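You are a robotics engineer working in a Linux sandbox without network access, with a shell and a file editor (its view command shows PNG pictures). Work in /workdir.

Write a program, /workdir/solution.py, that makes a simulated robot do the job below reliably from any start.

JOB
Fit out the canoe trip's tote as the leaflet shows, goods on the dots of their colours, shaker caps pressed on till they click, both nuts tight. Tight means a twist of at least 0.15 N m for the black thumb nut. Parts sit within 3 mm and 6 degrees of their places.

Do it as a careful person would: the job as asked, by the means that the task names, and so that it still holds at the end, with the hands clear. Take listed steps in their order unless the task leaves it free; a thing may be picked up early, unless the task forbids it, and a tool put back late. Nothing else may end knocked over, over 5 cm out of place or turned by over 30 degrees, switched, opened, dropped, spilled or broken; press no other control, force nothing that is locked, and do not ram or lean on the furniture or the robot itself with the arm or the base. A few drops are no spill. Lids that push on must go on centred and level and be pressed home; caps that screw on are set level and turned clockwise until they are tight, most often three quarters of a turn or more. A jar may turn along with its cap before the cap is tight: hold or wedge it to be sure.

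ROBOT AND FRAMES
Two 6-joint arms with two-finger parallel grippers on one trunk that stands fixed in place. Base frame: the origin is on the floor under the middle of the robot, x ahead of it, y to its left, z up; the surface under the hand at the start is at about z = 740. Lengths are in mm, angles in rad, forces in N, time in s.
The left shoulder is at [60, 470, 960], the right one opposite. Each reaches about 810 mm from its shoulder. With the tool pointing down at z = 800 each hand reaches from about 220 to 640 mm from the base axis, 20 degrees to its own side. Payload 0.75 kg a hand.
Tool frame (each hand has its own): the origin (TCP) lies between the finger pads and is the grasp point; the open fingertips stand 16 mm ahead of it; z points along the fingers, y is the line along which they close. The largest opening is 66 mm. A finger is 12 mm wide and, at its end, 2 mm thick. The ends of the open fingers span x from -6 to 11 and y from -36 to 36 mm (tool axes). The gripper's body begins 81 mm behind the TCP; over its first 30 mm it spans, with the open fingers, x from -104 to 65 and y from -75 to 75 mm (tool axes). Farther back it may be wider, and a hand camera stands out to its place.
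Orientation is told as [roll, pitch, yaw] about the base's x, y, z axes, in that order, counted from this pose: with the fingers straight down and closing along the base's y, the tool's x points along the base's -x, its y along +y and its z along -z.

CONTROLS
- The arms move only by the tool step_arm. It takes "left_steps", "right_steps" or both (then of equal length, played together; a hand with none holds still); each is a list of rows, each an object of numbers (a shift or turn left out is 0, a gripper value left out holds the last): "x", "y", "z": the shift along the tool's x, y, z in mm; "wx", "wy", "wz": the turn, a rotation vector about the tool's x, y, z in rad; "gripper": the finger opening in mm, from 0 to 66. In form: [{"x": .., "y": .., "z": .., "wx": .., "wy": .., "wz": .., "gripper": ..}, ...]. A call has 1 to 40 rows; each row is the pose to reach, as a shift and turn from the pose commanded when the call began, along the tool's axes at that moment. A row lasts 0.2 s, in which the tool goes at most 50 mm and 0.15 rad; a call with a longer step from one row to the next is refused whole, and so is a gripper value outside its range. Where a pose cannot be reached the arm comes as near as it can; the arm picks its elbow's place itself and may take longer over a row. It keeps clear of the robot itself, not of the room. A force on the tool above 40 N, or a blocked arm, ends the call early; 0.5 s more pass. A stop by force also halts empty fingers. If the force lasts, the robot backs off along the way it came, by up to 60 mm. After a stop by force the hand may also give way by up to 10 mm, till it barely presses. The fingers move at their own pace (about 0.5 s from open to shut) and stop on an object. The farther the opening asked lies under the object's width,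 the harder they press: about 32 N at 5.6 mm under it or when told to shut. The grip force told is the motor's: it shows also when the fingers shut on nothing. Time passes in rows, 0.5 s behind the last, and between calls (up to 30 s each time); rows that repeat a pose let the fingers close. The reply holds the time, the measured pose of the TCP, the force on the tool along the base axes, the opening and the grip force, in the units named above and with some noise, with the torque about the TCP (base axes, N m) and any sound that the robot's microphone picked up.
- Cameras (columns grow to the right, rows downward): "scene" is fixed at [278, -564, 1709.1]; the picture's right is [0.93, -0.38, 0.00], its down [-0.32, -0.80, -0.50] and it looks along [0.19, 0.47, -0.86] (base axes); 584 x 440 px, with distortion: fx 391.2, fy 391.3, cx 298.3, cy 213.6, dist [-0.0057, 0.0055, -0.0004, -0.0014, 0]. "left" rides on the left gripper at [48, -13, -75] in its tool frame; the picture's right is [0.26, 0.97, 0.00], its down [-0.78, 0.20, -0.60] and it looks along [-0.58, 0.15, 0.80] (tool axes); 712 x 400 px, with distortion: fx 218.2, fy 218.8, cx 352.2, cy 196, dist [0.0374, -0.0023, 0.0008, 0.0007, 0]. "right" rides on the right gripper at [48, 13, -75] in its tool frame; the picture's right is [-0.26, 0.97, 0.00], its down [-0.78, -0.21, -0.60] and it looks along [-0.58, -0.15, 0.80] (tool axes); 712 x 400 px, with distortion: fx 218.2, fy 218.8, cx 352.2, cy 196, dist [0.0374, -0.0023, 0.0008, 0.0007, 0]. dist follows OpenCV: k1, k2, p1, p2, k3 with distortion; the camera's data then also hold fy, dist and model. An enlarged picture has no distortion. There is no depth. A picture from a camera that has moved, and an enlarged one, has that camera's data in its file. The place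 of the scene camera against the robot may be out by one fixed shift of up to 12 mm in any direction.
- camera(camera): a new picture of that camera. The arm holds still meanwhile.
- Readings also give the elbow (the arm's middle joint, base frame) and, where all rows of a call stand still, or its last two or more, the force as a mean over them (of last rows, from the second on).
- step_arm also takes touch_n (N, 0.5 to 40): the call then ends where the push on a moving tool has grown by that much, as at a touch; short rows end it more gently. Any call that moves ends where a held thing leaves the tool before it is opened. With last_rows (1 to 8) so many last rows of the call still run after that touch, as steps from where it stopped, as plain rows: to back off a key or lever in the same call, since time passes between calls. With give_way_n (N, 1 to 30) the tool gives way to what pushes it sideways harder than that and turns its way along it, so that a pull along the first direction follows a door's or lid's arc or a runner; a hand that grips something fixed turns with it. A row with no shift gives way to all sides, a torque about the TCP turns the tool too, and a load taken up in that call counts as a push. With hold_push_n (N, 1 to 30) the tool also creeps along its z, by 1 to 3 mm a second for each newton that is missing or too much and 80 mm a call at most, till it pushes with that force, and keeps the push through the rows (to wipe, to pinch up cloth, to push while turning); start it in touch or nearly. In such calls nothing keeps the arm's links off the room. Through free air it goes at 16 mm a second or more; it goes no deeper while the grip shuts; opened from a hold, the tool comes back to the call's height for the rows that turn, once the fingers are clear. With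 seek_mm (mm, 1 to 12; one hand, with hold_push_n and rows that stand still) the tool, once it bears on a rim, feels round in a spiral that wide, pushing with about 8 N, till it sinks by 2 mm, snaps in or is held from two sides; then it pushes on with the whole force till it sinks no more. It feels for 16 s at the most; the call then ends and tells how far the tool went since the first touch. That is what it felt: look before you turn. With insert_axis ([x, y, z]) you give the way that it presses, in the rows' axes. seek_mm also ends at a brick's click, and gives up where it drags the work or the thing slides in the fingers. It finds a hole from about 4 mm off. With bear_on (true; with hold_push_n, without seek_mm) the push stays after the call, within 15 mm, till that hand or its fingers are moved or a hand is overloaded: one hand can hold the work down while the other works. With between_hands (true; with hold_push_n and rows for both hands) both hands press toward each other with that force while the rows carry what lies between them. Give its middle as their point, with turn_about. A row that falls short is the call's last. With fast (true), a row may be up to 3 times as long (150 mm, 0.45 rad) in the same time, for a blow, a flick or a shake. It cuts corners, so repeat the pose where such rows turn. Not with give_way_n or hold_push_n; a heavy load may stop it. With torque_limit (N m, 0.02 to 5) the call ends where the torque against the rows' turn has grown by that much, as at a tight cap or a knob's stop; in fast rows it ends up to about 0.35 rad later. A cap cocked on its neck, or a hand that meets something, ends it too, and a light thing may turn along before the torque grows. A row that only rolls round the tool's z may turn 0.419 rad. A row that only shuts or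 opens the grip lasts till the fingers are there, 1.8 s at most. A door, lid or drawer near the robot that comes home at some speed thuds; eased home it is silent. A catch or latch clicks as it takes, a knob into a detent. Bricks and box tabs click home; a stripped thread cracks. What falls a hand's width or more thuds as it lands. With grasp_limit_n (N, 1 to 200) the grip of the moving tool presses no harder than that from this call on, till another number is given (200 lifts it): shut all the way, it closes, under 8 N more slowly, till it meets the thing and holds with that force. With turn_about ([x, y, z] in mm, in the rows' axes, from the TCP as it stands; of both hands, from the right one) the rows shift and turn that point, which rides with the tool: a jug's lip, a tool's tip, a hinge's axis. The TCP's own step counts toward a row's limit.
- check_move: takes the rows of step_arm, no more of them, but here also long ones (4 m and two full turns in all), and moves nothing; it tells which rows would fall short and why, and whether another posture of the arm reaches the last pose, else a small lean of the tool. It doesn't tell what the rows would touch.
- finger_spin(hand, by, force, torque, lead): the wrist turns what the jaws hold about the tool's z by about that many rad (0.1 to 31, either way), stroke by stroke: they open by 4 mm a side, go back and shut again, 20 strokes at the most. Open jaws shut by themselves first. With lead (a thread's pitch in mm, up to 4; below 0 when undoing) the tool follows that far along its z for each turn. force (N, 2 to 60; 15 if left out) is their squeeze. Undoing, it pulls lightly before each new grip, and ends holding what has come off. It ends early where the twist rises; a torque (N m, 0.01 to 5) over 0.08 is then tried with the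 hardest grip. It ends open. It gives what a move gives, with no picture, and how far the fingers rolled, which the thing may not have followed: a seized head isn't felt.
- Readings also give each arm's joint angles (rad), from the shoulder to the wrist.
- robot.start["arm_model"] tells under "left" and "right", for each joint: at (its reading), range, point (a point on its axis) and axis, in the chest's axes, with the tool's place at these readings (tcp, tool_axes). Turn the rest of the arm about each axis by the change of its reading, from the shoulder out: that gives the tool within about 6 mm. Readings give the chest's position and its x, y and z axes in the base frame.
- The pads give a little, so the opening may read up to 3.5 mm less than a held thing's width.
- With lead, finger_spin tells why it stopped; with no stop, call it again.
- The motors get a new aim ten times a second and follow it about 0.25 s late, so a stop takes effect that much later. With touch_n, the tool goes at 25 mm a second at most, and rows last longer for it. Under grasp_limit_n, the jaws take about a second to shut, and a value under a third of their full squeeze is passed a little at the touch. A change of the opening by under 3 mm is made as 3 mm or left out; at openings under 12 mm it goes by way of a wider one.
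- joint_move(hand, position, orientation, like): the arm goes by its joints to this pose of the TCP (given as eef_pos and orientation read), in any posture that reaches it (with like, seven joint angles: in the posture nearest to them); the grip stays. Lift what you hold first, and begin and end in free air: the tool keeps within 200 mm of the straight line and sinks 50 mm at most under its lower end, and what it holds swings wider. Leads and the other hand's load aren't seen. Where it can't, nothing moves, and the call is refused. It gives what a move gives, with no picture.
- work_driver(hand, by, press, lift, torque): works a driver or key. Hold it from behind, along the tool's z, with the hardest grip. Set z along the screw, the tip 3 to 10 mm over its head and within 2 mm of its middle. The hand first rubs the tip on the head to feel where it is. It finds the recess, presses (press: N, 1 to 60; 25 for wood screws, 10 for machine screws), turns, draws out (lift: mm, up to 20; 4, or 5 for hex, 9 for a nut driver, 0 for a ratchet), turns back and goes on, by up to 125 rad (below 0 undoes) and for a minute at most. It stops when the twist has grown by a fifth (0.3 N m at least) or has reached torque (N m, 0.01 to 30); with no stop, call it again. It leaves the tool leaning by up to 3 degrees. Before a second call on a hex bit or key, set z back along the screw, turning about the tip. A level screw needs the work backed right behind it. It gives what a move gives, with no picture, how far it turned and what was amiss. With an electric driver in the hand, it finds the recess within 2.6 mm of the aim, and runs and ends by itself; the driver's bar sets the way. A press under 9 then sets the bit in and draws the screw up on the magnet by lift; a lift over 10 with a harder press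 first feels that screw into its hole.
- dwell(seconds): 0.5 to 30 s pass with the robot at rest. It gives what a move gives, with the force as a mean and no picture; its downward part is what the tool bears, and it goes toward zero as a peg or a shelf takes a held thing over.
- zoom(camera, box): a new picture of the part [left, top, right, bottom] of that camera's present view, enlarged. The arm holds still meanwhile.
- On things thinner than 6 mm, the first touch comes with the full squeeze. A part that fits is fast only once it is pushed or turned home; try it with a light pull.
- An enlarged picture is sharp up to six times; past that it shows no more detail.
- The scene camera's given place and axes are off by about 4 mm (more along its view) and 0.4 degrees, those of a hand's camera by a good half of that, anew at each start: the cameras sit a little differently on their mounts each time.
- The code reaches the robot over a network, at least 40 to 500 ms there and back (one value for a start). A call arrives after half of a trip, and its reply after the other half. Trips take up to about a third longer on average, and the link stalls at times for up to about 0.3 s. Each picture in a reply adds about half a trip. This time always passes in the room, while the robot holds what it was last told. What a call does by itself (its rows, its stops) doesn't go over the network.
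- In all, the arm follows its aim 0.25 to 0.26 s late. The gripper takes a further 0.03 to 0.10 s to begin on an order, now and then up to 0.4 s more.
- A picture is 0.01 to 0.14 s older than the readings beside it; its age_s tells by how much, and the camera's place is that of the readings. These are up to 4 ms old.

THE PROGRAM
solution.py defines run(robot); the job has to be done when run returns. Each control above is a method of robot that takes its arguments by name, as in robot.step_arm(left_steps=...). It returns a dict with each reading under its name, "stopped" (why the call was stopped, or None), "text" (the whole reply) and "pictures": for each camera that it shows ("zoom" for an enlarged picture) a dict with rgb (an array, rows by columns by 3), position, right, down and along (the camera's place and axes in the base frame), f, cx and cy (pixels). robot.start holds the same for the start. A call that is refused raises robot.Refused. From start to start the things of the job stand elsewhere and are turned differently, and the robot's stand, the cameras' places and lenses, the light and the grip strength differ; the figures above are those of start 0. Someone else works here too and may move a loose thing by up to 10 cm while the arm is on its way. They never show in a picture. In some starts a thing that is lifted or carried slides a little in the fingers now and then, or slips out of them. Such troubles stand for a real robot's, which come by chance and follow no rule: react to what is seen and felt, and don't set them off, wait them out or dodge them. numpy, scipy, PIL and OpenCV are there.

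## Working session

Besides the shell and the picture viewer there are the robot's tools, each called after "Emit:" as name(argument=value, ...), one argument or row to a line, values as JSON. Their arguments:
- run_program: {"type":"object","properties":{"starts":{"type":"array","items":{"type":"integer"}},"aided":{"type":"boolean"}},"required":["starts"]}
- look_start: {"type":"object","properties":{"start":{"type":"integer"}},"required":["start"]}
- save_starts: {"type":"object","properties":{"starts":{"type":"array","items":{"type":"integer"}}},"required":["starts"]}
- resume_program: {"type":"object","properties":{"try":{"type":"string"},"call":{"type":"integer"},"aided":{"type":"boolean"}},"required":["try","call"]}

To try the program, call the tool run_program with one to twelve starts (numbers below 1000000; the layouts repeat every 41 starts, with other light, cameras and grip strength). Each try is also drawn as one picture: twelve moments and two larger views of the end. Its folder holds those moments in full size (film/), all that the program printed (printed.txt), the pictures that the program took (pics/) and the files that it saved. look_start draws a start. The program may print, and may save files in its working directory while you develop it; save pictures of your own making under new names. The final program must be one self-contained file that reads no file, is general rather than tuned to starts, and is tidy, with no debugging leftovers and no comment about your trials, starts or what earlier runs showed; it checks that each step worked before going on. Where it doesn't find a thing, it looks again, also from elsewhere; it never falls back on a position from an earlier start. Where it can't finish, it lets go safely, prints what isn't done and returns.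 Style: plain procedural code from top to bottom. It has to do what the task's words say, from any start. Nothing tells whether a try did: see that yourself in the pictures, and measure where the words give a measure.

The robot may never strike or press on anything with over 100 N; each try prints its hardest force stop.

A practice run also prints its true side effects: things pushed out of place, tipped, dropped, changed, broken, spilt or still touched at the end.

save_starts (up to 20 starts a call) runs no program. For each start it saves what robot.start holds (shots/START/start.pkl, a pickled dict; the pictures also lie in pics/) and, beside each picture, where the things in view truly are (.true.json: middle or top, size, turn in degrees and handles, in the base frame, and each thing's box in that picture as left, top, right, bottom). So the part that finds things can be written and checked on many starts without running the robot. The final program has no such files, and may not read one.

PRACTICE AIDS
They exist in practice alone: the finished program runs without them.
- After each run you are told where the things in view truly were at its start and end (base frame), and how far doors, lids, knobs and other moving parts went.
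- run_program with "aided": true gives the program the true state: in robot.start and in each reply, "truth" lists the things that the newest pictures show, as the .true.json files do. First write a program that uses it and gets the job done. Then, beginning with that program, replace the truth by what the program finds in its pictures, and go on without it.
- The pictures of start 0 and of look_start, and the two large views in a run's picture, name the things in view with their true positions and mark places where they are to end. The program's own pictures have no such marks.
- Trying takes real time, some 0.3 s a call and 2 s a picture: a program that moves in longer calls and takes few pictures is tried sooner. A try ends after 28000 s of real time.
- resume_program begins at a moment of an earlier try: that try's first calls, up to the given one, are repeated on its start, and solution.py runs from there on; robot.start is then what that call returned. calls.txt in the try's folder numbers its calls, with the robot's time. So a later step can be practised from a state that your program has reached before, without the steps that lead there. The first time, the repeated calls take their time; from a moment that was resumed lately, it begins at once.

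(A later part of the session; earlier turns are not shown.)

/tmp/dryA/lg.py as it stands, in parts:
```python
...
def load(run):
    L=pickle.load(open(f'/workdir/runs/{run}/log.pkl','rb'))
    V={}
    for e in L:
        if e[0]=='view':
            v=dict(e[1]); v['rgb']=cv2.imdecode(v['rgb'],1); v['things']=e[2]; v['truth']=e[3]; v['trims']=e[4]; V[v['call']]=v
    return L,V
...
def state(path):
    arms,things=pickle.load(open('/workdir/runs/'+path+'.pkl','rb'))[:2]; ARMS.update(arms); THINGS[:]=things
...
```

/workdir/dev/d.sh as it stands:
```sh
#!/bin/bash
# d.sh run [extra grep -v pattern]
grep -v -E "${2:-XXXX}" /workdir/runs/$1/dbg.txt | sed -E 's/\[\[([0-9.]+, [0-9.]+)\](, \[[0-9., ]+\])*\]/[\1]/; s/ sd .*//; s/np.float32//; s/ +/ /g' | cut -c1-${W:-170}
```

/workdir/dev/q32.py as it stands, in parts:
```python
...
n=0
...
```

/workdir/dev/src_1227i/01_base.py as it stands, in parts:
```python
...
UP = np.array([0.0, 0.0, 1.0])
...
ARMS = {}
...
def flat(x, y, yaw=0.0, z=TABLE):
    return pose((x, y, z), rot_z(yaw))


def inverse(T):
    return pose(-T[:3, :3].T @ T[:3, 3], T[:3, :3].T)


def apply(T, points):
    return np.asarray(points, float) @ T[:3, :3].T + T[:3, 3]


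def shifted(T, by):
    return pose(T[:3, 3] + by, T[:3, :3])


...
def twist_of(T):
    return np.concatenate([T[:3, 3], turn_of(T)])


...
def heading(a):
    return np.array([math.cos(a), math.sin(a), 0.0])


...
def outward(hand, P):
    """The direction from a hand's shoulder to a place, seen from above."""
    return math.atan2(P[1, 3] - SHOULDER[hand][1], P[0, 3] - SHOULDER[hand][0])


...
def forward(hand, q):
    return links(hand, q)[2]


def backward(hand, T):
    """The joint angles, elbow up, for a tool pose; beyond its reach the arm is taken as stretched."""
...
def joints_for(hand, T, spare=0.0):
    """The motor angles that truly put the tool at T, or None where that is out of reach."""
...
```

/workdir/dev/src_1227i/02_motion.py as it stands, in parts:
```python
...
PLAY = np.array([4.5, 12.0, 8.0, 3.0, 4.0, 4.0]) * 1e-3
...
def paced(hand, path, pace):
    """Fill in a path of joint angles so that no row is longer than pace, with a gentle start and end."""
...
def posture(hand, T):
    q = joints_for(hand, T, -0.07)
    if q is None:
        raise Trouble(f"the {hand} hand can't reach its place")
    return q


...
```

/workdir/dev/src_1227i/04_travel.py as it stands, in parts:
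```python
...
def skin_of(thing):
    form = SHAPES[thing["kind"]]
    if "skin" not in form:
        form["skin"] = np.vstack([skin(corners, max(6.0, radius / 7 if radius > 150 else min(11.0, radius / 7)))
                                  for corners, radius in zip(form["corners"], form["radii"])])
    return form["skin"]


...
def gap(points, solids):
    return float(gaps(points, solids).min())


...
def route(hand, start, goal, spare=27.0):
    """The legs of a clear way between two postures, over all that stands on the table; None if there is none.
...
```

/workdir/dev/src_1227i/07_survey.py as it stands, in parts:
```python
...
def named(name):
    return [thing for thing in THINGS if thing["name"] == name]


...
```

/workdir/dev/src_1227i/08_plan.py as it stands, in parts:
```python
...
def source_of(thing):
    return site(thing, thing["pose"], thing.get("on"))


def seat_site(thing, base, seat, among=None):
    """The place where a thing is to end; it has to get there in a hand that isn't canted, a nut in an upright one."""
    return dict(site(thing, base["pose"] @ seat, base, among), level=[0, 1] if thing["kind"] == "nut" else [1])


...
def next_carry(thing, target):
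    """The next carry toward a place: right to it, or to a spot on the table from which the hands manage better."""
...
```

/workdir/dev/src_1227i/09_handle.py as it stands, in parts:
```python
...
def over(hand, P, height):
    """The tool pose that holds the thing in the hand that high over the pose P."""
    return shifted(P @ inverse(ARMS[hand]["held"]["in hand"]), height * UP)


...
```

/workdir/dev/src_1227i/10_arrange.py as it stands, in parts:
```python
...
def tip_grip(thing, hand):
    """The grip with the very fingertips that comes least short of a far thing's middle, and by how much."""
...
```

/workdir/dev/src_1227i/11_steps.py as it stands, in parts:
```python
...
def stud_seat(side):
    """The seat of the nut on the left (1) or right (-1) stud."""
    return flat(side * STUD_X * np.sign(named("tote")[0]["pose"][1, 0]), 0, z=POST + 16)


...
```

Emit:
run_program(
  starts=[300,301,302,303,304,305,306,307,308,309,310,311],
)

```text
start 300: the program ran to its end; ended at 2132 s after 1075 calls; force stops 0; side effects: none; picture: runs/068_start300/film.png
truly, at the start (base frame, mm): plywood tote middle [514.0, 54.0, 828.0], turned 86.0 degrees; long divider middle [420.0, 270.0, 778.0], turned 0.0 degrees; short divider middle [420.0, 310.0, 778.0], turned 0.0 degrees; short divider middle [420.0, 350.0, 778.0], turned 0.0 degrees; short divider middle [420.0, 390.0, 778.0], turned 0.0 degrees; salt shaker middle [353.0, -35.0, 782.0], turned -69.0 degrees; pepper shaker middle [692.0, -351.0, 782.0], turned -3.0 degrees; cinnamon shaker middle [396.0, -484.0, 782.0], turned -24.0 degrees; chili shaker middle [346.0, 104.0, 782.0], turned -86.0 degrees; oil flask middle [316.0, -308.0, 797.0], turned -25.0 degrees; syrup flask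 middle [599.0, -185.0, 797.0], turned -92.0 degrees; soap flask middle [531.0, -263.0, 797.0], turned -82.0 degrees; match tin middle [428.0, -259.0, 787.0], turned -25.0 degrees; carrying bar middle [259.0, 85.0, 748.0], turned -93.0 degrees; shaker cap middle [511.0, -160.0, 747.0], turned 127.0 degrees; shaker cap middle [426.0, -164.0, 747.0], turned -36.0 degrees
truly, at the end (base frame, mm): plywood tote middle [401.0, 72.0, 828.0], turned 67.0 degrees; long divider middle [401.0, 72.0, 779.0], turned -113.0 degrees; short divider middle [375.0, 11.0, 779.0], turned -23.0 degrees; short divider middle [401.0, 72.0, 779.0], turned -23.0 degrees; short divider middle [427.0, 133.0, 779.0], turned -24.0 degrees; salt shaker middle [392.0, -31.0, 791.0], turned -123.0 degrees; pepper shaker middle [418.0, 29.0, 791.0], turned 64.0 degrees; cinnamon shaker middle [446.0, 90.0, 791.0], turned 12.0 degrees; chili shaker middle [471.0, 150.0, 791.0], turned -96.0 degrees; oil flask middle [332.0, -5.0, 806.0], turned 1.0 degrees; syrup flask middle [358.0, 54.0, 806.0], turned -56.0 degrees; soap flask middle [384.0, 115.0, 806.0], turned -47.0 degrees; match tin middle [411.0, 175.0, 796.0], turned 11.0 degrees; carrying bar middle [402.0, 72.0, 898.0], turned -113.0 degrees; shaker cap middle [446.0, 90.0, 831.0], turned 154.0 degrees; shaker cap middle [418.0, 29.0, 831.0], turned -20.0 degrees
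Mishap: the chili shaker isn't where it was.
Mishap: row 20 steps farther than a row can; nothing moved.
Mishap: row 21 steps farther than a row can; nothing moved.
Mishap: row 20 steps farther than a row can; nothing moved.
Mishap: row 20 steps farther than a row can; nothing moved.
Mishap: row 21 steps farther than a row can; nothing moved.
Mishap: row 20 steps farther than a row can; nothing moved.
Mishap: row 20 steps farther than a row can; nothing moved.
Stopped: a step keeps failing. Not done: starting the right nut, starting the left nut, tightening the right nut, tightening the left nut.

start 301: the program ran to its end; ended at 1526 s after 840 calls; force stops 0; side effects: none; picture: runs/068_start301/film.png
truly, at the start (base frame, mm): plywood tote middle [506.0, 55.0, 828.0], turned -90.0 degrees; long divider middle [520.0, 270.0, 778.0], turned 0.0 degrees; short divider middle [520.0, 310.0, 778.0], turned 0.0 degrees; short divider middle [520.0, 350.0, 778.0], turned 0.0 degrees; short divider middle [520.0, 390.0, 778.0], turned 0.0 degrees; salt shaker middle [799.0, -288.0, 782.0], turned 66.0 degrees; pepper shaker middle [599.0, -338.0, 782.0], turned 174.0 degrees; cinnamon shaker middle [507.0, -154.0, 782.0], turned -173.0 degrees; chili shaker middle [373.0, -371.0, 782.0], turned 103.0 degrees; oil flask middle [554.0, -433.0, 797.0], turned -92.0 degrees; syrup flask middle [520.0, -269.0, 797.0], turned -10.0 degrees; soap flask middle [600.0, -235.0, 797.0], turned -52.0 degrees; match tin middle [632.0, -104.0, 787.0], turned 36.0 degrees; carrying bar middle [363.0, 38.0, 748.0], turned -88.0 degrees; shaker cap middle [402.0, -234.0, 747.0], turned 111.0 degrees; shaker cap middle [465.0, -444.0, 747.0], turned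 61.0 degrees
truly, at the end (base frame, mm): plywood tote middle [404.0, 84.0, 828.0], turned -90.0 degrees; long divider middle [405.0, 85.0, 779.0], turned -90.0 degrees; short divider middle [404.0, 18.0, 779.0], turned 0.0 degrees; short divider middle [405.0, 84.0, 779.0], turned 0.0 degrees; short divider middle [405.0, 150.0, 779.0], turned 0.0 degrees; salt shaker middle [811.0, -286.0, 782.0], turned 65.0 degrees; pepper shaker middle [372.0, 118.0, 791.0], turned -156.0 degrees; cinnamon shaker middle [371.0, 51.0, 791.0], turned -148.0 degrees; chili shaker middle [373.0, -371.0, 782.0], turned 103.0 degrees; oil flask middle [438.0, 182.0, 806.0], turned 92.0 degrees; syrup flask middle [438.0, 118.0, 806.0], turned 31.0 degrees; soap flask middle [438.0, 52.0, 806.0], turned -27.0 degrees; match tin middle [437.0, -15.0, 796.0], turned 17.0 degrees; carrying bar middle [505.0, 452.0, 748.0], turned 0.0 degrees; shaker cap middle [402.0, -234.0, 747.0], turned 111.0 degrees; shaker cap middle [465.0, -444.0, 747.0], turned 61.0 degrees
Mishap: the right hand was stopped on its way.
Mishap: no hand can reach the salt shaker.
Mishap: no hand can reach the salt shaker.
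Mishap: no hand can reach the salt shaker.
Mishap: no hand can reach the salt shaker.
Mishap: no hand can reach the salt shaker.
Mishap: no hand can reach the salt shaker.
Mishap: no hand can reach the salt shaker.
Stopped: a step keeps failing. Not done: the salt shaker, the chili shaker, the pepper shaker's cap, the cinnamon shaker's cap, the salt shaker's cap, the chili shaker's cap, the check of the goods, the bar, starting the right nut, starting the left nut, tightening the right nut, tightening the left nut.

start 302: the program ran to its end; ended at 2093 s after 1003 calls; force stops 0; side effects: none; picture: runs/068_start302/film.png
truly, at the start (base frame, mm): plywood tote middle [401.0, 50.0, 828.0], turned -91.0 degrees; long divider middle [420.0, 270.0, 778.0], turned 0.0 degrees; short divider middle [420.0, 310.0, 778.0], turned 0.0 degrees; short divider middle [420.0, 350.0, 778.0], turned 0.0 degrees; short divider middle [420.0, 390.0, 778.0], turned 0.0 degrees; salt shaker middle [383.0, -222.0, 782.0], turned -180.0 degrees; pepper shaker middle [555.0, 0.0, 782.0], turned 124.0 degrees; cinnamon shaker middle [636.0, -447.0, 782.0], turned -158.0 degrees; chili shaker middle [358.0, -298.0, 782.0], turned -142.0 degrees; oil flask middle [619.0, -254.0, 797.0], turned 154.0 degrees; syrup flask middle [628.0, -132.0, 797.0], turned -61.0 degrees; soap flask middle [542.0, -363.0, 797.0], turned -85.0 degrees; match tin middle [544.0, -287.0, 787.0], turned -98.0 degrees; carrying bar middle [280.0, 85.0, 748.0], turned -93.0 degrees; shaker cap middle [443.0, -478.0, 747.0], turned 133.0 degrees; shaker cap middle [524.0, -192.0, 747.0], turned -156.0 degrees
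truly, at the end (base frame, mm): plywood tote middle [401.0, 50.0, 828.0], turned -91.0 degrees; long divider middle [402.0, 49.0, 779.0], turned 89.0 degrees; short divider middle [400.0, -16.0, 779.0], turned -1.0 degrees; short divider middle [402.0, 50.0, 779.0], turned -1.0 degrees; short divider middle [403.0, 116.0, 779.0], turned -1.0 degrees; salt shaker middle [371.0, 148.0, 791.0], turned -50.0 degrees; pepper shaker middle [369.0, 83.0, 791.0], turned 114.0 degrees; cinnamon shaker middle [367.0, 17.0, 791.0], turned -109.0 degrees; chili shaker middle [367.0, -48.0, 791.0], turned -162.0 degrees; oil flask middle [437.0, 147.0, 806.0], turned -167.0 degrees; syrup flask middle [434.0, 82.0, 806.0], turned -43.0 degrees; soap flask middle [433.0, 17.0, 806.0], turned -57.0 degrees; match tin middle [432.0, -50.0, 796.0], turned -49.0 degrees; carrying bar middle [402.0, 49.0, 898.0], turned -91.0 degrees; shaker cap middle [371.0, 148.0, 831.0], turned -59.0 degrees; shaker cap middle [369.0, 83.0, 831.0], turned -126.0 degrees
Mishap: the salt shaker doesn't go down.

start 303: the program ran to its end; ended at 2120 s after 924 calls; force stops 0; side effects: none; picture: runs/068_start303/film.png
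truly, at the start (base frame, mm): plywood tote middle [496.0, 66.0, 828.0], turned 91.0 degrees; long divider middle [420.0, 270.0, 778.0], turned 0.0 degrees; short divider middle [420.0, 310.0, 778.0], turned 0.0 degrees; short divider middle [420.0, 350.0, 778.0], turned 0.0 degrees; short divider middle [420.0, 390.0, 778.0], turned 0.0 degrees; salt shaker middle [383.0, -248.0, 782.0], turned -172.0 degrees; pepper shaker middle [628.0, -429.0, 782.0], turned -26.0 degrees; cinnamon shaker middle [705.0, -302.0, 782.0], turned -104.0 degrees; chili shaker middle [544.0, -161.0, 782.0], turned -99.0 degrees; oil flask middle [408.0, -335.0, 797.0], turned -77.0 degrees; syrup flask middle [541.0, -245.0, 797.0], turned -129.0 degrees; soap flask middle [522.0, -334.0, 797.0], turned -94.0 degrees; match tin middle [695.0, -226.0, 787.0], turned -10.0 degrees; carrying bar middle [313.0, 16.0, 748.0], turned 92.0 degrees; shaker cap middle [282.0, -251.0, 747.0], turned -110.0 degrees; shaker cap middle [276.0, -341.0, 747.0], turned -133.0 degrees
truly, at the end (base frame, mm): plywood tote middle [321.0, 72.0, 828.0], turned 90.0 degrees; long divider middle [321.0, 72.0, 779.0], turned -90.0 degrees; short divider middle [321.0, 6.0, 779.0], turned 0.0 degrees; short divider middle [321.0, 72.0, 779.0], turned 0.0 degrees; short divider middle [322.0, 138.0, 779.0], turned 0.0 degrees; salt shaker middle [354.0, -26.0, 791.0], turned -152.0 degrees; pepper shaker middle [354.0, 40.0, 791.0], turned 64.0 degrees; cinnamon shaker middle [354.0, 104.0, 791.0], turned -35.0 degrees; chili shaker middle [355.0, 170.0, 791.0], turned -119.0 degrees; oil flask middle [288.0, -27.0, 806.0], turned -27.0 degrees; syrup flask middle [289.0, 39.0, 806.0], turned -90.0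 degrees; soap flask middle [289.0, 106.0, 806.0], turned -47.0 degrees; match tin middle [290.0, 172.0, 796.0], turned 49.0 degrees; carrying bar middle [322.0, 71.0, 898.0], turned 90.0 degrees; shaker cap middle [354.0, 40.0, 831.0], turned -100.0 degrees; shaker cap middle [354.0, 104.0, 831.0], turned -35.0 degrees

start 304: the program ran to its end; ended at 1986 s after 1042 calls; force stops 0; side effects: none; picture: runs/068_start304/film.png
truly, at the start (base frame, mm): plywood tote middle [412.0, 44.0, 828.0], turned -88.0 degrees; long divider middle [420.0, 270.0, 778.0], turned 0.0 degrees; short divider middle [420.0, 310.0, 778.0], turned 0.0 degrees; short divider middle [420.0, 350.0, 778.0], turned 0.0 degrees; short divider middle [420.0, 390.0, 778.0], turned 0.0 degrees; salt shaker middle [342.0, -260.0, 782.0], turned 19.0 degrees; pepper shaker middle [506.0, -460.0, 782.0], turned 111.0 degrees; cinnamon shaker middle [485.0, -234.0, 782.0], turned -156.0 degrees; chili shaker middle [368.0, -156.0, 782.0], turned -101.0 degrees; oil flask middle [694.0, -343.0, 797.0], turned -66.0 degrees; syrup flask middle [548.0, 113.0, 797.0], turned -150.0 degrees; soap flask middle [431.0, -319.0, 797.0], turned -36.0 degrees; match tin middle [670.0, -210.0, 787.0], turned 131.0 degrees; carrying bar middle [270.0, -9.0, 748.0], turned -85.0 degrees; shaker cap middle [566.0, -156.0, 747.0], turned -140.0 degrees; shaker cap middle [270.0, -279.0, 747.0], turned -96.0 degrees
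truly, at the end (base frame, mm): plywood tote middle [413.0, 44.0, 828.0], turned -88.0 degrees; long divider middle [413.0, 44.0, 779.0], turned 92.0 degrees; short divider middle [415.0, -22.0, 779.0], turned 2.0 degrees; short divider middle [413.0, 44.0, 779.0], turned 2.0 degrees; short divider middle [411.0, 110.0, 779.0], turned 2.0 degrees; salt shaker middle [376.0, 143.0, 791.0], turned 72.0 degrees; pepper shaker middle [378.0, 74.0, 791.0], turned 164.0 degrees; cinnamon shaker middle [381.0, 10.0, 791.0], turned -134.0 degrees; chili shaker middle [384.0, -56.0, 791.0], turned -149.0 degrees; oil flask middle [442.0, 144.0, 806.0], turned -5.0 degrees; syrup flask middle [445.0, 78.0, 806.0], turned -154.0 degrees; soap flask middle [447.0, 12.0, 806.0], turned -4.0 degrees; match tin middle [450.0, -54.0, 796.0], turned 103.0 degrees; carrying bar middle [413.0, 43.0, 898.0], turned -88.0 degrees; shaker cap middle [381.0, 10.0, 831.0], turned -119.0 degrees; shaker cap middle [378.0, 74.0, 831.0], turned -123.0 degrees
Mishap: the left hand was stopped on its way.
Mishap: the left hand was stopped on its way up.
Mishap: the left hand was stopped on its way.

start 305: the program ran to its end; ended at 2048 s after 957 calls; force stops 0; side effects: none; picture: runs/068_start305/film.png
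truly, at the start (base frame, mm): plywood tote middle [418.0, 8.0, 828.0], turned -88.0 degrees; long divider middle [420.0, 220.0, 778.0], turned 0.0 degrees; short divider middle [420.0, 260.0, 778.0], turned 0.0 degrees; short divider middle [420.0, 300.0, 778.0], turned 0.0 degrees; short divider middle [420.0, 340.0, 778.0], turned 0.0 degrees; salt shaker middle [446.0, -375.0, 782.0], turned -86.0 degrees; pepper shaker middle [350.0, -376.0, 782.0], turned -22.0 degrees; cinnamon shaker middle [366.0, -276.0, 782.0], turned -82.0 degrees; chili shaker middle [587.0, -81.0, 782.0], turned -95.0 degrees; oil flask middle [569.0, -490.0, 797.0], turned -97.0 degrees; syrup flask middle [582.0, 20.0, 797.0], turned -79.0 degrees; soap flask middle [661.0, -305.0, 797.0], turned 86.0 degrees; match tin middle [539.0, -326.0, 787.0], turned -78.0 degrees; carrying bar middle [255.0, -7.0, 748.0], turned -87.0 degrees; shaker cap middle [487.0, -448.0, 747.0], turned -32.0 degrees; shaker cap middle [385.0, -199.0, 747.0], turned 17.0 degrees
truly, at the end (base frame, mm): plywood tote middle [405.0, 34.0, 828.0], turned -101.0 degrees; long divider middle [405.0, 34.0, 779.0], turned -101.0 degrees; short divider middle [392.0, -31.0, 779.0], turned -11.0 degrees; short divider middle [405.0, 34.0, 779.0], turned -11.0 degrees; short divider middle [417.0, 99.0, 779.0], turned -11.0 degrees; salt shaker middle [392.0, 138.0, 791.0], turned 11.0 degrees; pepper shaker middle [378.0, 75.0, 791.0], turned 7.0 degrees; cinnamon shaker middle [365.0, 9.0, 791.0], turned -64.0 degrees; chili shaker middle [353.0, -57.0, 791.0], turned 174.0 degrees; oil flask middle [455.0, 124.0, 806.0], turned -28.0 degrees; syrup flask middle [443.0, 60.0, 806.0], turned -89.0 degrees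; soap flask middle [432.0, -5.0, 806.0], turned 116.0 degrees; match tin middle [419.0, -68.0, 796.0], turned -29.0 degrees; carrying bar middle [405.0, 34.0, 898.0], turned -101.0 degrees; shaker cap middle [353.0, -57.0, 831.0], turned 27.0 degrees; shaker cap middle [378.0, 75.0, 831.0], turned 36.0 degrees

start 306: the program ran to its end; ended at 2007 s after 1031 calls; force stops 0; side effects: none; picture: runs/068_start306/film.png
truly, at the start (base frame, mm): plywood tote middle [425.0, 72.0, 828.0], turned -79.0 degrees; long divider middle [420.0, 270.0, 778.0], turned 0.0 degrees; short divider middle [420.0, 310.0, 778.0], turned 0.0 degrees; short divider middle [420.0, 350.0, 778.0], turned 0.0 degrees; short divider middle [420.0, 390.0, 778.0], turned 0.0 degrees; salt shaker middle [479.0, -346.0, 782.0], turned 71.0 degrees; pepper shaker middle [629.0, 66.0, 782.0], turned 98.0 degrees; cinnamon shaker middle [430.0, -237.0, 782.0], turned -67.0 degrees; chili shaker middle [473.0, -151.0, 782.0], turned 118.0 degrees; oil flask middle [324.0, -434.0, 797.0], turned -108.0 degrees; syrup flask middle [334.0, -243.0, 797.0], turned 70.0 degrees; soap flask middle [543.0, -269.0, 797.0], turned 167.0 degrees; match tin middle [599.0, -34.0, 787.0], turned -116.0 degrees; carrying bar middle [255.0, 69.0, 748.0], turned -88.0 degrees; shaker cap middle [349.0, -158.0, 747.0], turned 127.0 degrees; shaker cap middle [604.0, -155.0, 747.0], turned 102.0 degrees
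truly, at the end (base frame, mm): plywood tote middle [405.0, 69.0, 828.0], turned -101.0 degrees; long divider middle [405.0, 69.0, 779.0], turned -101.0 degrees; short divider middle [392.0, 5.0, 779.0], turned -11.0 degrees; short divider middle [405.0, 69.0, 779.0], turned -11.0 degrees; short divider middle [418.0, 134.0, 779.0], turned -11.0 degrees; salt shaker middle [392.0, 172.0, 791.0], turned -141.0 degrees; pepper shaker middle [379.0, 107.0, 791.0], turned 156.0 degrees; cinnamon shaker middle [366.0, 44.0, 791.0], turned -48.0 degrees; chili shaker middle [353.0, -21.0, 791.0], turned 86.0 degrees; oil flask middle [457.0, 160.0, 806.0], turned 50.0 degrees; syrup flask middle [444.0, 96.0, 806.0], turned 68.0 degrees; soap flask middle [430.0, 31.0, 806.0], turned -165.0 degrees; match tin middle [417.0, -34.0, 796.0], turned -168.0 degrees; carrying bar middle [404.0, 69.0, 898.0], turned -101.0 degrees; shaker cap middle [379.0, 107.0, 831.0], turned 135.0 degrees; shaker cap middle [392.0, 172.0, 831.0], turned 93.0 degrees
Mishap: row 12 steps farther than a row can; nothing moved.
Mishap: the cap isn't where it was.

start 307: the program ran to its end; ended at 2702 s after 1523 calls; force stops 1, the hardest at 40 N; side effects: none; picture: runs/068_start307/film.png
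truly, at the start (base frame, mm): plywood tote middle [420.0, 73.0, 828.0], turned -88.0 degrees; long divider middle [420.0, 270.0, 778.0], turned 0.0 degrees; short divider middle [420.0, 310.0, 778.0], turned 0.0 degrees; short divider middle [420.0, 350.0, 778.0], turned 0.0 degrees; short divider middle [420.0, 390.0, 778.0], turned 0.0 degrees; salt shaker middle [630.0, -284.0, 782.0], turned 86.0 degrees; pepper shaker middle [381.0, -360.0, 782.0], turned -157.0 degrees; cinnamon shaker middle [549.0, -366.0, 782.0], turned 65.0 degrees; chili shaker middle [561.0, 88.0, 782.0], turned 5.0 degrees; oil flask middle [687.0, -182.0, 797.0], turned 7.0 degrees; syrup flask middle [562.0, -93.0, 797.0], turned -15.0 degrees; soap flask middle [549.0, -227.0, 797.0], turned -63.0 degrees; match tin middle [372.0, -214.0, 787.0], turned -17.0 degrees; carrying bar middle [273.0, 37.0, 748.0], turned -99.0 degrees; shaker cap middle [451.0, -240.0, 747.0], turned 103.0 degrees; shaker cap middle [295.0, -419.0, 747.0], turned 77.0 degrees
truly, at the end (base frame, mm): plywood tote middle [423.0, 73.0, 828.0], turned -89.0 degrees; long divider middle [423.0, 72.0, 779.0], turned -89.0 degrees; short divider middle [424.0, 7.0, 779.0], turned 1.0 degrees; short divider middle [423.0, 73.0, 779.0], turned 1.0 degrees; short divider middle [422.0, 138.0, 779.0], turned 1.0 degrees; pepper shaker middle [390.0, 105.0, 791.0], turned -101.0 degrees; cinnamon shaker middle [389.0, 38.0, 791.0], turned 105.0 degrees; chili shaker middle [392.0, -26.0, 791.0], turned 7.0 degrees; oil flask middle [454.0, 172.0, 806.0], turned 47.0 degrees; syrup flask middle [455.0, 107.0, 806.0], turned 4.0 degrees; soap flask middle [456.0, 41.0, 806.0], turned -43.0 degrees; match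 tin middle [457.0, -25.0, 796.0], turned -56.0 degrees; carrying bar middle [423.0, 72.0, 898.0], turned -89.0 degrees; shaker cap middle [389.0, 38.0, 831.0], turned 137.0 degrees; shaker cap middle [387.0, 172.0, 831.0], turned 107.0 degrees; shaker cap middle [392.0, -26.0, 831.0], turned -171.0 degrees
Mishap: the left hand can't reach along its line.
Mishap: the short divider doesn't go in.
Mishap: the right hand was stopped on its way up.
Mishap: the salt shaker isn't where it was.

start 308: the program ran to its end; ended at 2355 s after 1222 calls; force stops 0; side effects: none; picture: runs/068_start308/film.png
truly, at the start (base frame, mm): plywood tote middle [425.0, -32.0, 828.0], turned 90.0 degrees; long divider middle [420.0, 170.0, 778.0], turned 0.0 degrees; short divider middle [420.0, 210.0, 778.0], turned 0.0 degrees; short divider middle [420.0, 250.0, 778.0], turned 0.0 degrees; short divider middle [420.0, 290.0, 778.0], turned 0.0 degrees; salt shaker middle [451.0, -257.0, 782.0], turned 8.0 degrees; pepper shaker middle [558.0, 6.0, 782.0], turned -54.0 degrees; cinnamon shaker middle [607.0, -239.0, 782.0], turned 136.0 degrees; chili shaker middle [582.0, -539.0, 782.0], turned -57.0 degrees; oil flask middle [433.0, -544.0, 797.0], turned 117.0 degrees; syrup flask middle [361.0, -236.0, 797.0], turned -136.0 degrees; soap flask middle [534.0, -357.0, 797.0], turned 126.0 degrees; match tin middle [570.0, -75.0, 787.0], turned -12.0 degrees; carrying bar middle [265.0, -27.0, 748.0], turned -89.0 degrees; shaker cap middle [361.0, -360.0, 747.0], turned -24.0 degrees; shaker cap middle [272.0, -308.0, 747.0], turned -134.0 degrees
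truly, at the end (base frame, mm): plywood tote middle [316.0, -20.0, 828.0], turned 79.0 degrees; long divider middle [316.0, -20.0, 779.0], turned -101.0 degrees; short divider middle [303.0, -85.0, 779.0], turned 169.0 degrees; short divider middle [316.0, -20.0, 779.0], turned -11.0 degrees; short divider middle [329.0, 45.0, 779.0], turned -12.0 degrees; salt shaker middle [329.0, -123.0, 791.0], turned 26.0 degrees; pepper shaker middle [341.0, -58.0, 791.0], turned -2.0 degrees; cinnamon shaker middle [354.0, 6.0, 791.0], turned -166.0 degrees; oil flask middle [264.0, -110.0, 806.0], turned -165.0 degrees; syrup flask middle [278.0, -46.0, 806.0], turned -109.0 degrees; soap flask middle [291.0, 19.0, 806.0], turned 174.0 degrees; match tin middle [303.0, 84.0, 796.0], turned 15.0 degrees; carrying bar middle [317.0, -20.0, 898.0], turned -101.0 degrees; shaker cap middle [354.0, 6.0, 831.0], turned 3.0 degrees; shaker cap middle [341.0, -58.0, 831.0], turned -147.0 degrees; shaker cap middle [368.0, 71.0, 831.0], turned -130.0 degrees
Mishap: the left hand can't reach along its line.
Mishap: the right hand was stopped on its way up.
Mishap: the cap isn't where it was.

start 309: the program ran to its end; ended at 2495 s after 1183 calls; force stops 0; side effects: none; picture: runs/068_start309/film.png
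truly, at the start (base frame, mm): plywood tote middle [479.0, 141.0, 828.0], turned 0.0 degrees; long divider middle [420.0, 270.0, 778.0], turned 0.0 degrees; short divider middle [420.0, 310.0, 778.0], turned 0.0 degrees; short divider middle [420.0, 350.0, 778.0], turned 0.0 degrees; short divider middle [420.0, 390.0, 778.0], turned 0.0 degrees; salt shaker middle [627.0, -289.0, 782.0], turned -90.0 degrees; pepper shaker middle [431.0, -129.0, 782.0], turned -17.0 degrees; cinnamon shaker middle [618.0, -404.0, 782.0], turned 34.0 degrees; chili shaker middle [483.0, -233.0, 782.0], turned 101.0 degrees; oil flask middle [558.0, -292.0, 797.0], turned 179.0 degrees; syrup flask middle [604.0, -130.0, 797.0], turned -101.0 degrees; soap flask middle [377.0, -406.0, 797.0], turned -6.0 degrees; match tin middle [520.0, -1.0, 787.0], turned -92.0 degrees; carrying bar middle [251.0, 60.0, 748.0], turned -91.0 degrees; shaker cap middle [290.0, -258.0, 747.0], turned -90.0 degrees; shaker cap middle [366.0, -309.0, 747.0], turned 82.0 degrees
truly, at the end (base frame, mm): plywood tote middle [308.0, 12.0, 828.0], turned -89.0 degrees; long divider middle [308.0, 13.0, 779.0], turned -89.0 degrees; short divider middle [310.0, -54.0, 779.0], turned 1.0 degrees; short divider middle [308.0, 13.0, 779.0], turned 1.0 degrees; short divider middle [308.0, 78.0, 779.0], turned 1.0 degrees; salt shaker middle [273.0, 111.0, 791.0], turned -50.0 degrees; pepper shaker middle [275.0, 45.0, 791.0], turned 3.0 degrees; cinnamon shaker middle [275.0, -22.0, 791.0], turned 84.0 degrees; chili shaker middle [278.0, -88.0, 791.0], turned -92.0 degrees; oil flask middle [340.0, 114.0, 806.0], turned -132.0 degrees; syrup flask middle [341.0, 47.0, 806.0], turned -70.0 degrees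; soap flask middle [343.0, -19.0, 806.0], turned 45.0 degrees; match tin middle [344.0, -85.0, 796.0], turned -132.0 degrees; carrying bar middle [308.0, 12.0, 898.0], turned -89.0 degrees; shaker cap middle [275.0, 45.0, 831.0], turned -70.0 degrees; shaker cap middle [275.0, -22.0, 831.0], turned 112.0 degrees
Mishap: the chili shaker isn't where it was.
Mishap: the right hand was stopped on its way up.
Mishap: the chili shaker isn't where it was.
Mishap: the chili shaker isn't where it was.
Mishap: the left hand was stopped on its way.

start 310: the program ran to its end; ended at 1838 s after 907 calls; force stops 0; side effects: none; picture: runs/068_start310/film.png
truly, at the start (base frame, mm): plywood tote middle [459.0, -1.0, 828.0], turned -86.0 degrees; long divider middle [470.0, 220.0, 778.0], turned 0.0 degrees; short divider middle [470.0, 260.0, 778.0], turned 0.0 degrees; short divider middle [470.0, 300.0, 778.0], turned 0.0 degrees; short divider middle [470.0, 340.0, 778.0], turned 0.0 degrees; salt shaker middle [690.0, -412.0, 782.0], turned -80.0 degrees; pepper shaker middle [537.0, -218.0, 782.0], turned -15.0 degrees; cinnamon shaker middle [497.0, -351.0, 782.0], turned -112.0 degrees; chili shaker middle [430.0, -221.0, 782.0], turned 103.0 degrees; oil flask middle [619.0, -123.0, 797.0], turned 2.0 degrees; syrup flask middle [624.0, 3.0, 797.0], turned -146.0 degrees; soap flask middle [618.0, -234.0, 797.0], turned -41.0 degrees; match tin middle [715.0, -274.0, 787.0], turned 138.0 degrees; carrying bar middle [312.0, 16.0, 748.0], turned -93.0 degrees; shaker cap middle [347.0, -219.0, 747.0], turned 133.0 degrees; shaker cap middle [333.0, -485.0, 747.0], turned -116.0 degrees
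truly, at the end (base frame, mm): plywood tote middle [354.0, 32.0, 828.0], turned -89.0 degrees; long divider middle [354.0, 32.0, 779.0], turned -89.0 degrees; short divider middle [355.0, -34.0, 779.0], turned 1.0 degrees; short divider middle [354.0, 32.0, 779.0], turned 1.0 degrees; short divider middle [354.0, 97.0, 779.0], turned 1.0 degrees; salt shaker middle [320.0, 130.0, 791.0], turned -30.0 degrees; pepper shaker middle [321.0, 63.0, 791.0], turned 16.0 degrees; cinnamon shaker middle [321.0, -2.0, 791.0], turned -71.0 degrees; chili shaker middle [323.0, -68.0, 791.0], turned 84.0 degrees; oil flask middle [385.0, 132.0, 806.0], turned 122.0 degrees; syrup flask middle [388.0, 65.0, 806.0], turned -136.0 degrees; soap flask middle [389.0, -1.0, 806.0], turned -10.0 degrees; match tin middle [389.0, -67.0, 796.0], turned -91.0 degrees; carrying bar middle [355.0, 31.0, 898.0], turned -89.0 degrees; shaker cap middle [321.0, 63.0, 831.0], turned 154.0 degrees; shaker cap middle [320.0, 130.0, 831.0], turned 15.0 degrees

start 311: the program ran to its end; ended at 1937 s after 956 calls; force stops 0; side effects: none; picture: runs/068_start311/film.png
truly, at the start (base frame, mm): plywood tote middle [466.0, -92.0, 828.0], turned -90.0 degrees; long divider middle [470.0, 120.0, 778.0], turned 0.0 degrees; short divider middle [470.0, 160.0, 778.0], turned 0.0 degrees; short divider middle [470.0, 200.0, 778.0], turned 0.0 degrees; short divider middle [470.0, 240.0, 778.0], turned 0.0 degrees; salt shaker middle [318.0, -418.0, 782.0], turned 156.0 degrees; pepper shaker middle [514.0, -296.0, 782.0], turned 166.0 degrees; cinnamon shaker middle [640.0, -589.0, 782.0], turned -156.0 degrees; chili shaker middle [398.0, -292.0, 782.0], turned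 92.0 degrees; oil flask middle [706.0, -450.0, 797.0], turned -80.0 degrees; syrup flask middle [615.0, -72.0, 797.0], turned -164.0 degrees; soap flask middle [543.0, -597.0, 797.0], turned -110.0 degrees; match tin middle [632.0, -144.0, 787.0], turned -99.0 degrees; carrying bar middle [303.0, -33.0, 748.0], turned -91.0 degrees; shaker cap middle [475.0, -482.0, 747.0], turned -122.0 degrees; shaker cap middle [600.0, -421.0, 747.0], turned 129.0 degrees
truly, at the end (base frame, mm): plywood tote middle [391.0, -72.0, 828.0], turned -103.0 degrees; long divider middle [392.0, -72.0, 779.0], turned 77.0 degrees; short divider middle [377.0, -137.0, 779.0], turned -13.0 degrees; short divider middle [391.0, -72.0, 779.0], turned -13.0 degrees; short divider middle [407.0, -8.0, 779.0], turned -13.0 degrees; salt shaker middle [381.0, 32.0, 791.0], turned -166.0 degrees; pepper shaker middle [367.0, -32.0, 791.0], turned -166.0 degrees; cinnamon shaker middle [352.0, -96.0, 791.0], turned -99.0 degrees; chili shaker middle [336.0, -162.0, 791.0], turned 60.0 degrees; oil flask middle [446.0, 19.0, 806.0], turned -12.0 degrees; syrup flask middle [431.0, -46.0, 806.0], turned 164.0 degrees; soap flask middle [417.0, -112.0, 806.0], turned -53.0 degrees; match tin middle [402.0, -175.0, 796.0], turned 168.0 degrees; carrying bar middle [391.0, -71.0, 898.0], turned -103.0 degrees; shaker cap middle [352.0, -96.0, 831.0], turned -74.0 degrees; shaker cap middle [381.0, 32.0, 831.0], turned 177.0 degrees
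Mishap: the bar isn't where it was.
```

```bash
cd /workdir/dev; for s in 300 301 302 304 306 307 308 309; do echo == $s; grep -E "TROUBLE|force on|leant" /workdir/runs/068_start$s/dbg.txt | sed "s/'carry_out', //" | cut -c1-200 | head -7; done
```

```text
== 300
[105 219s] TROUBLE the chili shaker isn't where it was ['arrange', 'move_aside', 'take', 'grasp', 'look_before_grasp', 'fit_standing']
[814 1773s] TROUBLE row 20 steps farther than a row can; nothing moved ['start_nut', 'fetch', 'take', 'grasp', 'travel', 'follow', 'play_rows', 'call', '_answer']
[858 1833s] TROUBLE row 21 steps farther than a row can; nothing moved ['start_nut', 'fetch', 'take', 'grasp', 'travel', 'follow', 'play_rows', 'call', '_answer']
[900 1892s] TROUBLE row 20 steps farther than a row can; nothing moved ['start_nut', 'fetch', 'take', 'grasp', 'travel', 'follow', 'play_rows', 'call', '_answer']
[942 1951s] TROUBLE row 20 steps farther than a row can; nothing moved ['start_nut', 'fetch', 'take', 'grasp', 'travel', 'follow', 'play_rows', 'call', '_answer']
[984 2010s] TROUBLE row 21 steps farther than a row can; nothing moved ['start_nut', 'fetch', 'take', 'grasp', 'travel', 'follow', 'play_rows', 'call', '_answer']
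[1026 2069s] TROUBLE row 20 steps farther than a row can; nothing moved ['start_nut', 'fetch', 'take', 'grasp', 'travel', 'follow', 'play_rows', 'call', '_answer']
== 301
[450 906s] TROUBLE the right hand was stopped on its way ['put_good', 'travel', 'follow']
[562 1089s] TROUBLE no hand can reach the salt shaker ['put_good', 'fetch', 'make_way', 'draw_nearer', 'tip_grip']
[608 1161s] TROUBLE no hand can reach the salt shaker ['put_good', 'fetch', 'make_way', 'draw_nearer', 'tip_grip']
[654 1232s] TROUBLE no hand can reach the salt shaker ['put_good', 'fetch', 'make_way', 'draw_nearer', 'tip_grip']
[700 1304s] TROUBLE no hand can reach the salt shaker ['put_good', 'fetch', 'make_way', 'draw_nearer', 'tip_grip']
[746 1376s] TROUBLE no hand can reach the salt shaker ['put_good', 'fetch', 'make_way', 'draw_nearer', 'tip_grip']
[792 1447s] TROUBLE no hand can reach the salt shaker ['put_good', 'fetch', 'make_way', 'draw_nearer', 'tip_grip']
== 302
[581 1195s] TROUBLE the salt shaker doesn't go down ['put_cap', 'stand']
== 304
[654 1281s] TROUBLE the left hand was stopped on its way ['start_nut', 'fetch', 'set_down', 'travel', 'follow']
[713 1362s] TROUBLE the left hand was stopped on its way up ['start_nut', 'fetch', 'take', 'lift']
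[769 1440s] TROUBLE the left hand was stopped on its way ['start_nut', 'travel', 'follow']
== 306
[567 1089s] TROUBLE row 12 steps farther than a row can; nothing moved ['put_cap', 'fetch', 'take', 'grasp', 'travel', 'follow', 'play_rows', 'call', '_answer']
[613 1158s] TROUBLE the cap isn't where it was ['put_cap', 'fetch', 'take', 'grasp', 'look_before_grasp', 'fit_standing']
== 307
[397 642s] TROUBLE the left hand can't reach along its line ['put_short_divider', 'slot_in', 'glide']
[654 995s] TROUBLE the short divider doesn't go in ['put_short_divider', 'slot_in']
[756 1162s] TROUBLE the right hand was stopped on its way up ['put_good', 'fetch', 'take', 'lift']
[951 1537s] TROUBLE the salt shaker isn't where it was ['put_good', 'fetch', 'take', 'grasp', 'look_before_grasp', 'fit_standing']
[1075 1754s]   !! right ['heard: snap', 'stopped in row 6 (right hand): the force on the tool passed its limit at 40 N (the readings are from after the stop); the commanded pose is now the measured on
== 308
[303 574s] TROUBLE the left hand can't reach along its line ['put_short_divider', 'slot_in', 'glide']
[542 1002s] TROUBLE the right hand was stopped on its way up ['put_good', 'fetch', 'take', 'lift']
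[699 1285s] TROUBLE the cap isn't where it was ['put_cap', 'fetch', 'take', 'grasp', 'look_before_grasp', 'fit_standing']
== 309
[421 911s] TROUBLE the chili shaker isn't where it was ['put_good', 'fetch', 'take', 'grasp', 'look_before_grasp', 'fit_standing']
[475 1005s] TROUBLE the right hand was stopped on its way up ['put_good', 'fetch', 'take', 'lift']
[536 1116s] TROUBLE the chili shaker isn't where it was ['set_right', 'put_back', 'bring_round', 'hand_over', 'grasp', 'look_before_grasp']
[542 1135s] TROUBLE the chili shaker isn't where it was ['free_hands', 'put_back', 'bring_round', 'hand_over', 'grasp', 'look_before_grasp']
[758 1615s] TROUBLE the left hand was stopped on its way ['put_bar', 'slot_in', 'travel', 'follow']
```

```bash
cd /workdir/dev; cat > q80.py <<'EOF'
from lg import *
state('068_start300/trouble813'); tote=named('tote')[0]
nut=max(named('nut'),key=lambda n:-n['pose'][1,3]); plan=next_carry(nut,seat_site(nut,tote,stud_seat(-1))); h=plan['hand']
pl=source_of(nut); goal=posture(h,shifted(plan['from']['pose']@plan['grip'],pl['rise']*UP)); print(h,np.round(ARMS[h]['aim'],2),np.round(goal,2))
legs=route(h,ARMS[h]['aim'],goal); rows=[q for path in legs for q in paced(h,path,40.)+[path[-1]]]
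prev=ARMS[h]['aim']; slack=ARMS[h]['slack']; P=forward(h,prev+slack)
for k,q in enumerate(rows):
    slack=np.clip(slack+4*(q-prev),-PLAY,PLAY); Q=forward(h,q+slack); d=twist_of(inverse(P)@Q); print(k+1,np.round(q,2),round(np.linalg.norm(d[:3]),1),round(np.linalg.norm(d[3:]),3)); prev,P=q,Q
EOF
python3 q80.py | tail -14;  W=200 ./d.sh 068_start301 'dots|sight|calib|either|search (bar|nut|flask|cap)' | awk -F'[][ ]' '($2>=540 && $2<=612)' | head -20
```

```text
10 [ 0.86  0.48  1.   -0.02  1.64  0.36] 40.1 0.04
11 [ 0.92  0.56  0.92 -0.02  1.64  0.38] 40.1 0.039
12 [ 0.98  0.64  0.84 -0.02  1.64  0.4 ] 40.1 0.039
13 [ 1.04  0.72  0.76 -0.02  1.64  0.42] 40.0 0.038
14 [ 1.1   0.79  0.69 -0.02  1.63  0.44] 40.0 0.037
15 [ 1.16  0.87  0.61 -0.02  1.63  0.47] 40.0 0.037
16 [ 1.21  0.95  0.54 -0.02  1.63  0.49] 40.0 0.036
17 [ 1.24  0.98  0.5  -0.02  1.63  0.5 ] 20.0 0.018
18 [ 1.24  0.98  0.5  -0.02  1.63  0.5 ] 0.0 0.0
19 [ 1.24  0.97  0.59 -0.02  1.56  0.5 ] 10.1 0.008
20 [ 1.24  0.98  0.69 -0.02  1.44  0.5 ] 52.6 0.024
21 [ 1.24  1.02  0.75 -0.02  1.35  0.5 ] 38.5 0.0
22 [ 1.24  1.05  0.77 -0.02  1.31  0.5 ] 19.2 0.0
23 [ 1.24  1.05  0.77 -0.02  1.31  0.5 ] 0.0 0.0
[541 1059s] settle right 3 0.81 [0.2]
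[542 1062s] gripped salt shaker 46.5 [-0.9, -1.19, -0.73, -0.09, -0.19, -0.18]
[545 1065s] lower -2 [2.51, 0.14, 6.0, 0.05, -0.62, -0.09] [-7.5, -3.0, 0.8]
[549 1070s] fit salt shaker 0.53 316 moved [0.84, 0.49, 0.14, 0.1, -0.06, -0.0]
[549 1070s] tip grip 6 [-18.54, 0.0, 77.38, 0.0, 119.0, 0.0] [812.18, -270.71, 740.14]
[551 1072s] fit salt shaker 0.5 314 moved [-0.78, 0.23, 0.1, 0.08, -0.03, -0.0]
[554 1078s] settle right 2 0.44 [-0.17]
[555 1080s] gripped salt shaker 46.2 [-1.3, -0.18, 0.28, -0.05, -0.45, 0.04]
[558 1084s] lower -2 [2.75, -2.5, 6.61, -0.25, -0.74, -0.34] [-8.5, -4.6, 1.5]
[562 1089s] fit salt shaker 0.52 318 moved [4.82, 1.28, 0.31, 0.14, -0.06, -0.0]
[562 1089s] TROUBLE no hand can reach the salt shaker ['carry_out', 'put_good', 'fetch', 'make_way', 'draw_nearer', 'tip_grip']
[562 1089s] KEEP trouble561
[606 1148s] search shaker 0.0 [0.7300000190734863, 0.5400000214576721]
[608 1161s] fit salt shaker 0.61 304 moved [0.41, -0.84, 0.46, 0.04, -0.03, -0.0]
[608 1161s] TROUBLE no hand can reach the salt shaker ['carry_out', 'put_good', 'fetch', 'make_way', 'draw_nearer', 'tip_grip']
[608 1161s] KEEP trouble607
```

```bash
cd /workdir/dev; W=200 ./d.sh 068_start301 'dots|sight|calib|either|search (bar|nut|flask|cap)' | awk -F'[][ ]' '($2>=508 && $2<=541)' | head -24; for r in /workdir/runs/0[5-6]*; do grep -H "tip grip" $r/dbg.txt 2>/dev/null| cut -d/ -f4- | cut -c1-150; done | head -30
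```

```text
[514 1016s] settle right 6 0.36 [0.63]
[515 1017s] lower -2.5 [0.36, 0.19, -0.08, -0.09, -0.12, -0.18] [-0.2, 0.0, 5.0]
[519 1022s] fit tote 0.78 1931 moved [-0.33, 0.01, -0.1, -0.02, 0.09, 0.02]
[519 1022s] rider cinnamon shaker 0.7 [-0.39, -0.85, -0.09]
[519 1022s] on dot cinnamon shaker 0.55
[519 1022s] KEEP k11
[521 1029s] fit salt shaker 0.52 304 moved [0.62, 0.07, 0.43, 0.04, 0.02, -0.0]
[521 1029s] tip grip 0 [-12.54, 0.0, 77.38, 0.0, 119.0, 0.0] [806.47, -272.49, 740.43]
[523 1030s] fit salt shaker 0.52 315 moved [-0.42, -0.03, 0.19, 0.12, -0.03, -0.0]
[527 1038s] settle right 3 0.69 [-0.45]
[528 1040s] gripped salt shaker 46.8 [-0.97, -0.69, 0.38, 0.05, -0.52, 0.02]
[531 1044s] lower -2 [1.29, -0.04, 4.11, -0.3, -0.23, -0.09] [-7.4, -2.6, 1.3]
[535 1049s] fit salt shaker 0.54 325 moved [2.06, -0.74, 0.3, 0.12, -0.05, -0.0]
[535 1049s] tip grip 3 [-15.54, 0.0, 77.38, 0.0, 119.0, 0.0] [809.51, -272.53, 740.3]
[537 1051s] fit salt shaker 0.51 316 moved [-0.3, 0.46, 0.07, 0.1, -0.03, -0.0]
[541 1059s] settle right 3 0.81 [0.2]
057_start178/dbg.txt:[697 1243s] tip grip 0 [-11.98, 0.0, 78.02, 0.0, 122.0, 0.0] [803.79, -274.92, 740.38]
061_start219/dbg.txt:[427 832s] tip grip 0 [-12.36, 0.0, 77.6, 0.0, 120.0, 0.0] [806.42, -272.99, 740.12]
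068_start301/dbg.txt:[521 1029s] tip grip 0 [-12.54, 0.0, 77.38, 0.0, 119.0, 0.0] [806.47, -272.49, 740.43]
068_start301/dbg.txt:[535 1049s] tip grip 3 [-15.54, 0.0, 77.38, 0.0, 119.0, 0.0] [809.51, -272.53, 740.3]
068_start301/dbg.txt:[549 1070s] tip grip 6 [-18.54, 0.0, 77.38, 0.0, 119.0, 0.0] [812.18, -270.71, 740.14]
```

```bash
cd /workdir/dev; W=200 ./d.sh 061_start219 'dots|sight|calib|either|search (bar|nut|flask|cap)' | awk -F'[][ ]' '($2>=425 && $2<=450)' | head -14; cat > q81.py <<'EOF'
from lg import *
L,V=load('068_start301')
for c in (521,523,535,537,549): v=V[c]; print(c,np.round(v['q'],2),np.round(v['tool'][:3,3]),[np.round(t['pose'][:3,3],1).tolist() for t in v['things'] if t['name']=='salt shaker'])
state('068_start301/k11'); t=named('salt shaker')[0]; h='right'; out=outward(h,t['pose']); t['pose']=flat(806.47,-272.5,out)
grip,short=tip_grip(t,h); t['in hand']=inverse(grip); ARMS[h]['held']=t; place=source_of(t)
print(np.round(joints_for(h,t['pose']@grip),2))
for k in range(10):
    N=shifted(t['pose'],-5*k*heading(out)); print(k,round(gap(apply(N,skin_of(t)),place['finger solids']),1),[np.round(backward(h,inverse(ARMS[h]['stand'])@over(h,N,z)),2).tolist() for z in (-2,6)],[joints_for(h,over(h,N,z),-0.06) is not None for z in (-2,6)])
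EOF
python3 q81.py
```

```text
[425 826s] fit tote 0.8 2033 moved [-0.09, 0.25, -0.31, 0.05, 0.13, -0.16]
[425 826s] rider cinnamon shaker 0.67 [0.21, -0.07, 0.11]
[425 826s] on dot cinnamon shaker 0.5
[425 826s] KEEP k11
[427 832s] fit salt shaker 0.51 315 moved [-0.61, -0.8, 0.12, -0.04, 0.02, 0.0]
[427 832s] tip grip 0 [-12.36, 0.0, 77.6, 0.0, 120.0, 0.0] [806.42, -272.99, 740.12]
[429 833s] fit salt shaker 0.45 321 moved [0.47, -0.05, -0.11, 0.01, -0.07, -0.0]
[434 844s] settle right 4 0.79 [-0.79]
[435 846s] gripped salt shaker 46.9 [0.2, 0.13, 0.4, 0.1, 0.03, 0.12]
[438 849s] lower -2 [1.43, -0.07, 4.78, 0.26, -0.5, -0.19] [-8.0, -3.0, 1.2]
[440 853s] plan salt shaker right 4.25 63.0 True [360.15, -118.29, 740.0]
[443 865s] fit salt shaker 0.67 450 moved [1.52, -0.94, 1.77, -0.04, 0.36, -0.0]
[445 868s] settle right 1 0.42 [0.21]
[446 870s] gripped salt shaker 46.9 [0.74, -0.3, 0.06, 0.42, 0.1, -0.01]
521 [0.25 1.19 0.61 0.   0.34 0.01] [ 799. -272.  849.] [[805.9, -272.7, 740.0]]
523 [ 0.25  1.12  0.73 -0.05  0.27  0.02] [ 794. -276.  859.] [[806.5, -272.5, 740.4]]
535 [ 0.26  1.14  0.66 -0.06  0.3   0.03] [ 800. -274.  865.] [[807.3, -272.3, 740.0]]
537 [ 0.25  1.12  0.73 -0.05  0.27  0.03] [ 794. -276.  857.] [[809.5, -272.5, 740.3]]
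549 [ 0.25  1.17  0.63 -0.07  0.33  0.05] [ 801. -275.  861.] [[811.5, -271.4, 740.0]]
[ 0.25  1.2   0.71 -0.08  0.2   0.05]
0 29.9 [[0.26, 1.2, 0.69, -0.04, 0.18, 0.04], [0.26, 1.19, 0.7, -0.04, 0.19, 0.04]] [True, True]
1 29.9 [[0.26, 1.17, 0.75, -0.05, 0.14, 0.05], [0.26, 1.16, 0.76, -0.05, 0.15, 0.05]] [False, True]
2 29.8 [[0.26, 1.15, 0.81, -0.07, 0.11, 0.06], [0.26, 1.13, 0.82, -0.06, 0.12, 0.06]] [False, False]
3 29.8 [[0.26, 1.12, 0.86, -0.09, 0.09, 0.08], [0.26, 1.1, 0.87, -0.08, 0.1, 0.07]] [False, False]
4 29.8 [[0.26, 1.1, 0.91, -0.12, 0.06, 0.12], [0.26, 1.08, 0.92, -0.1, 0.07, 0.1]] [False, False]
5 30.0 [[0.26, 1.08, 0.96, -0.2, 0.04, 0.2], [0.26, 1.06, 0.96, -0.16, 0.05, 0.15]] [False, False]
6 30.0 [[0.26, 1.06, 1.0, -0.48, 0.02, 0.48], [0.26, 1.04, 1.01, -0.28, 0.03, 0.28]] [False, False]
7 30.0 [[0.26, 1.04, 1.04, -2.32, 0.01, 2.32], [0.26, 1.02, 1.05, -1.01, 0.01, 1.01]] [False, False]
8 30.0 [[0.26, 1.02, 1.08, -2.87, 0.03, 2.87], [0.26, 1.0, 1.09, -2.68, 0.02, 2.68]] [False, False]
9 30.0 [[0.26, 1.0, 1.12, -2.98, 0.05, 2.98], [0.26, 0.98, 1.12, -2.93, 0.04, 2.92]] [False, False]
```

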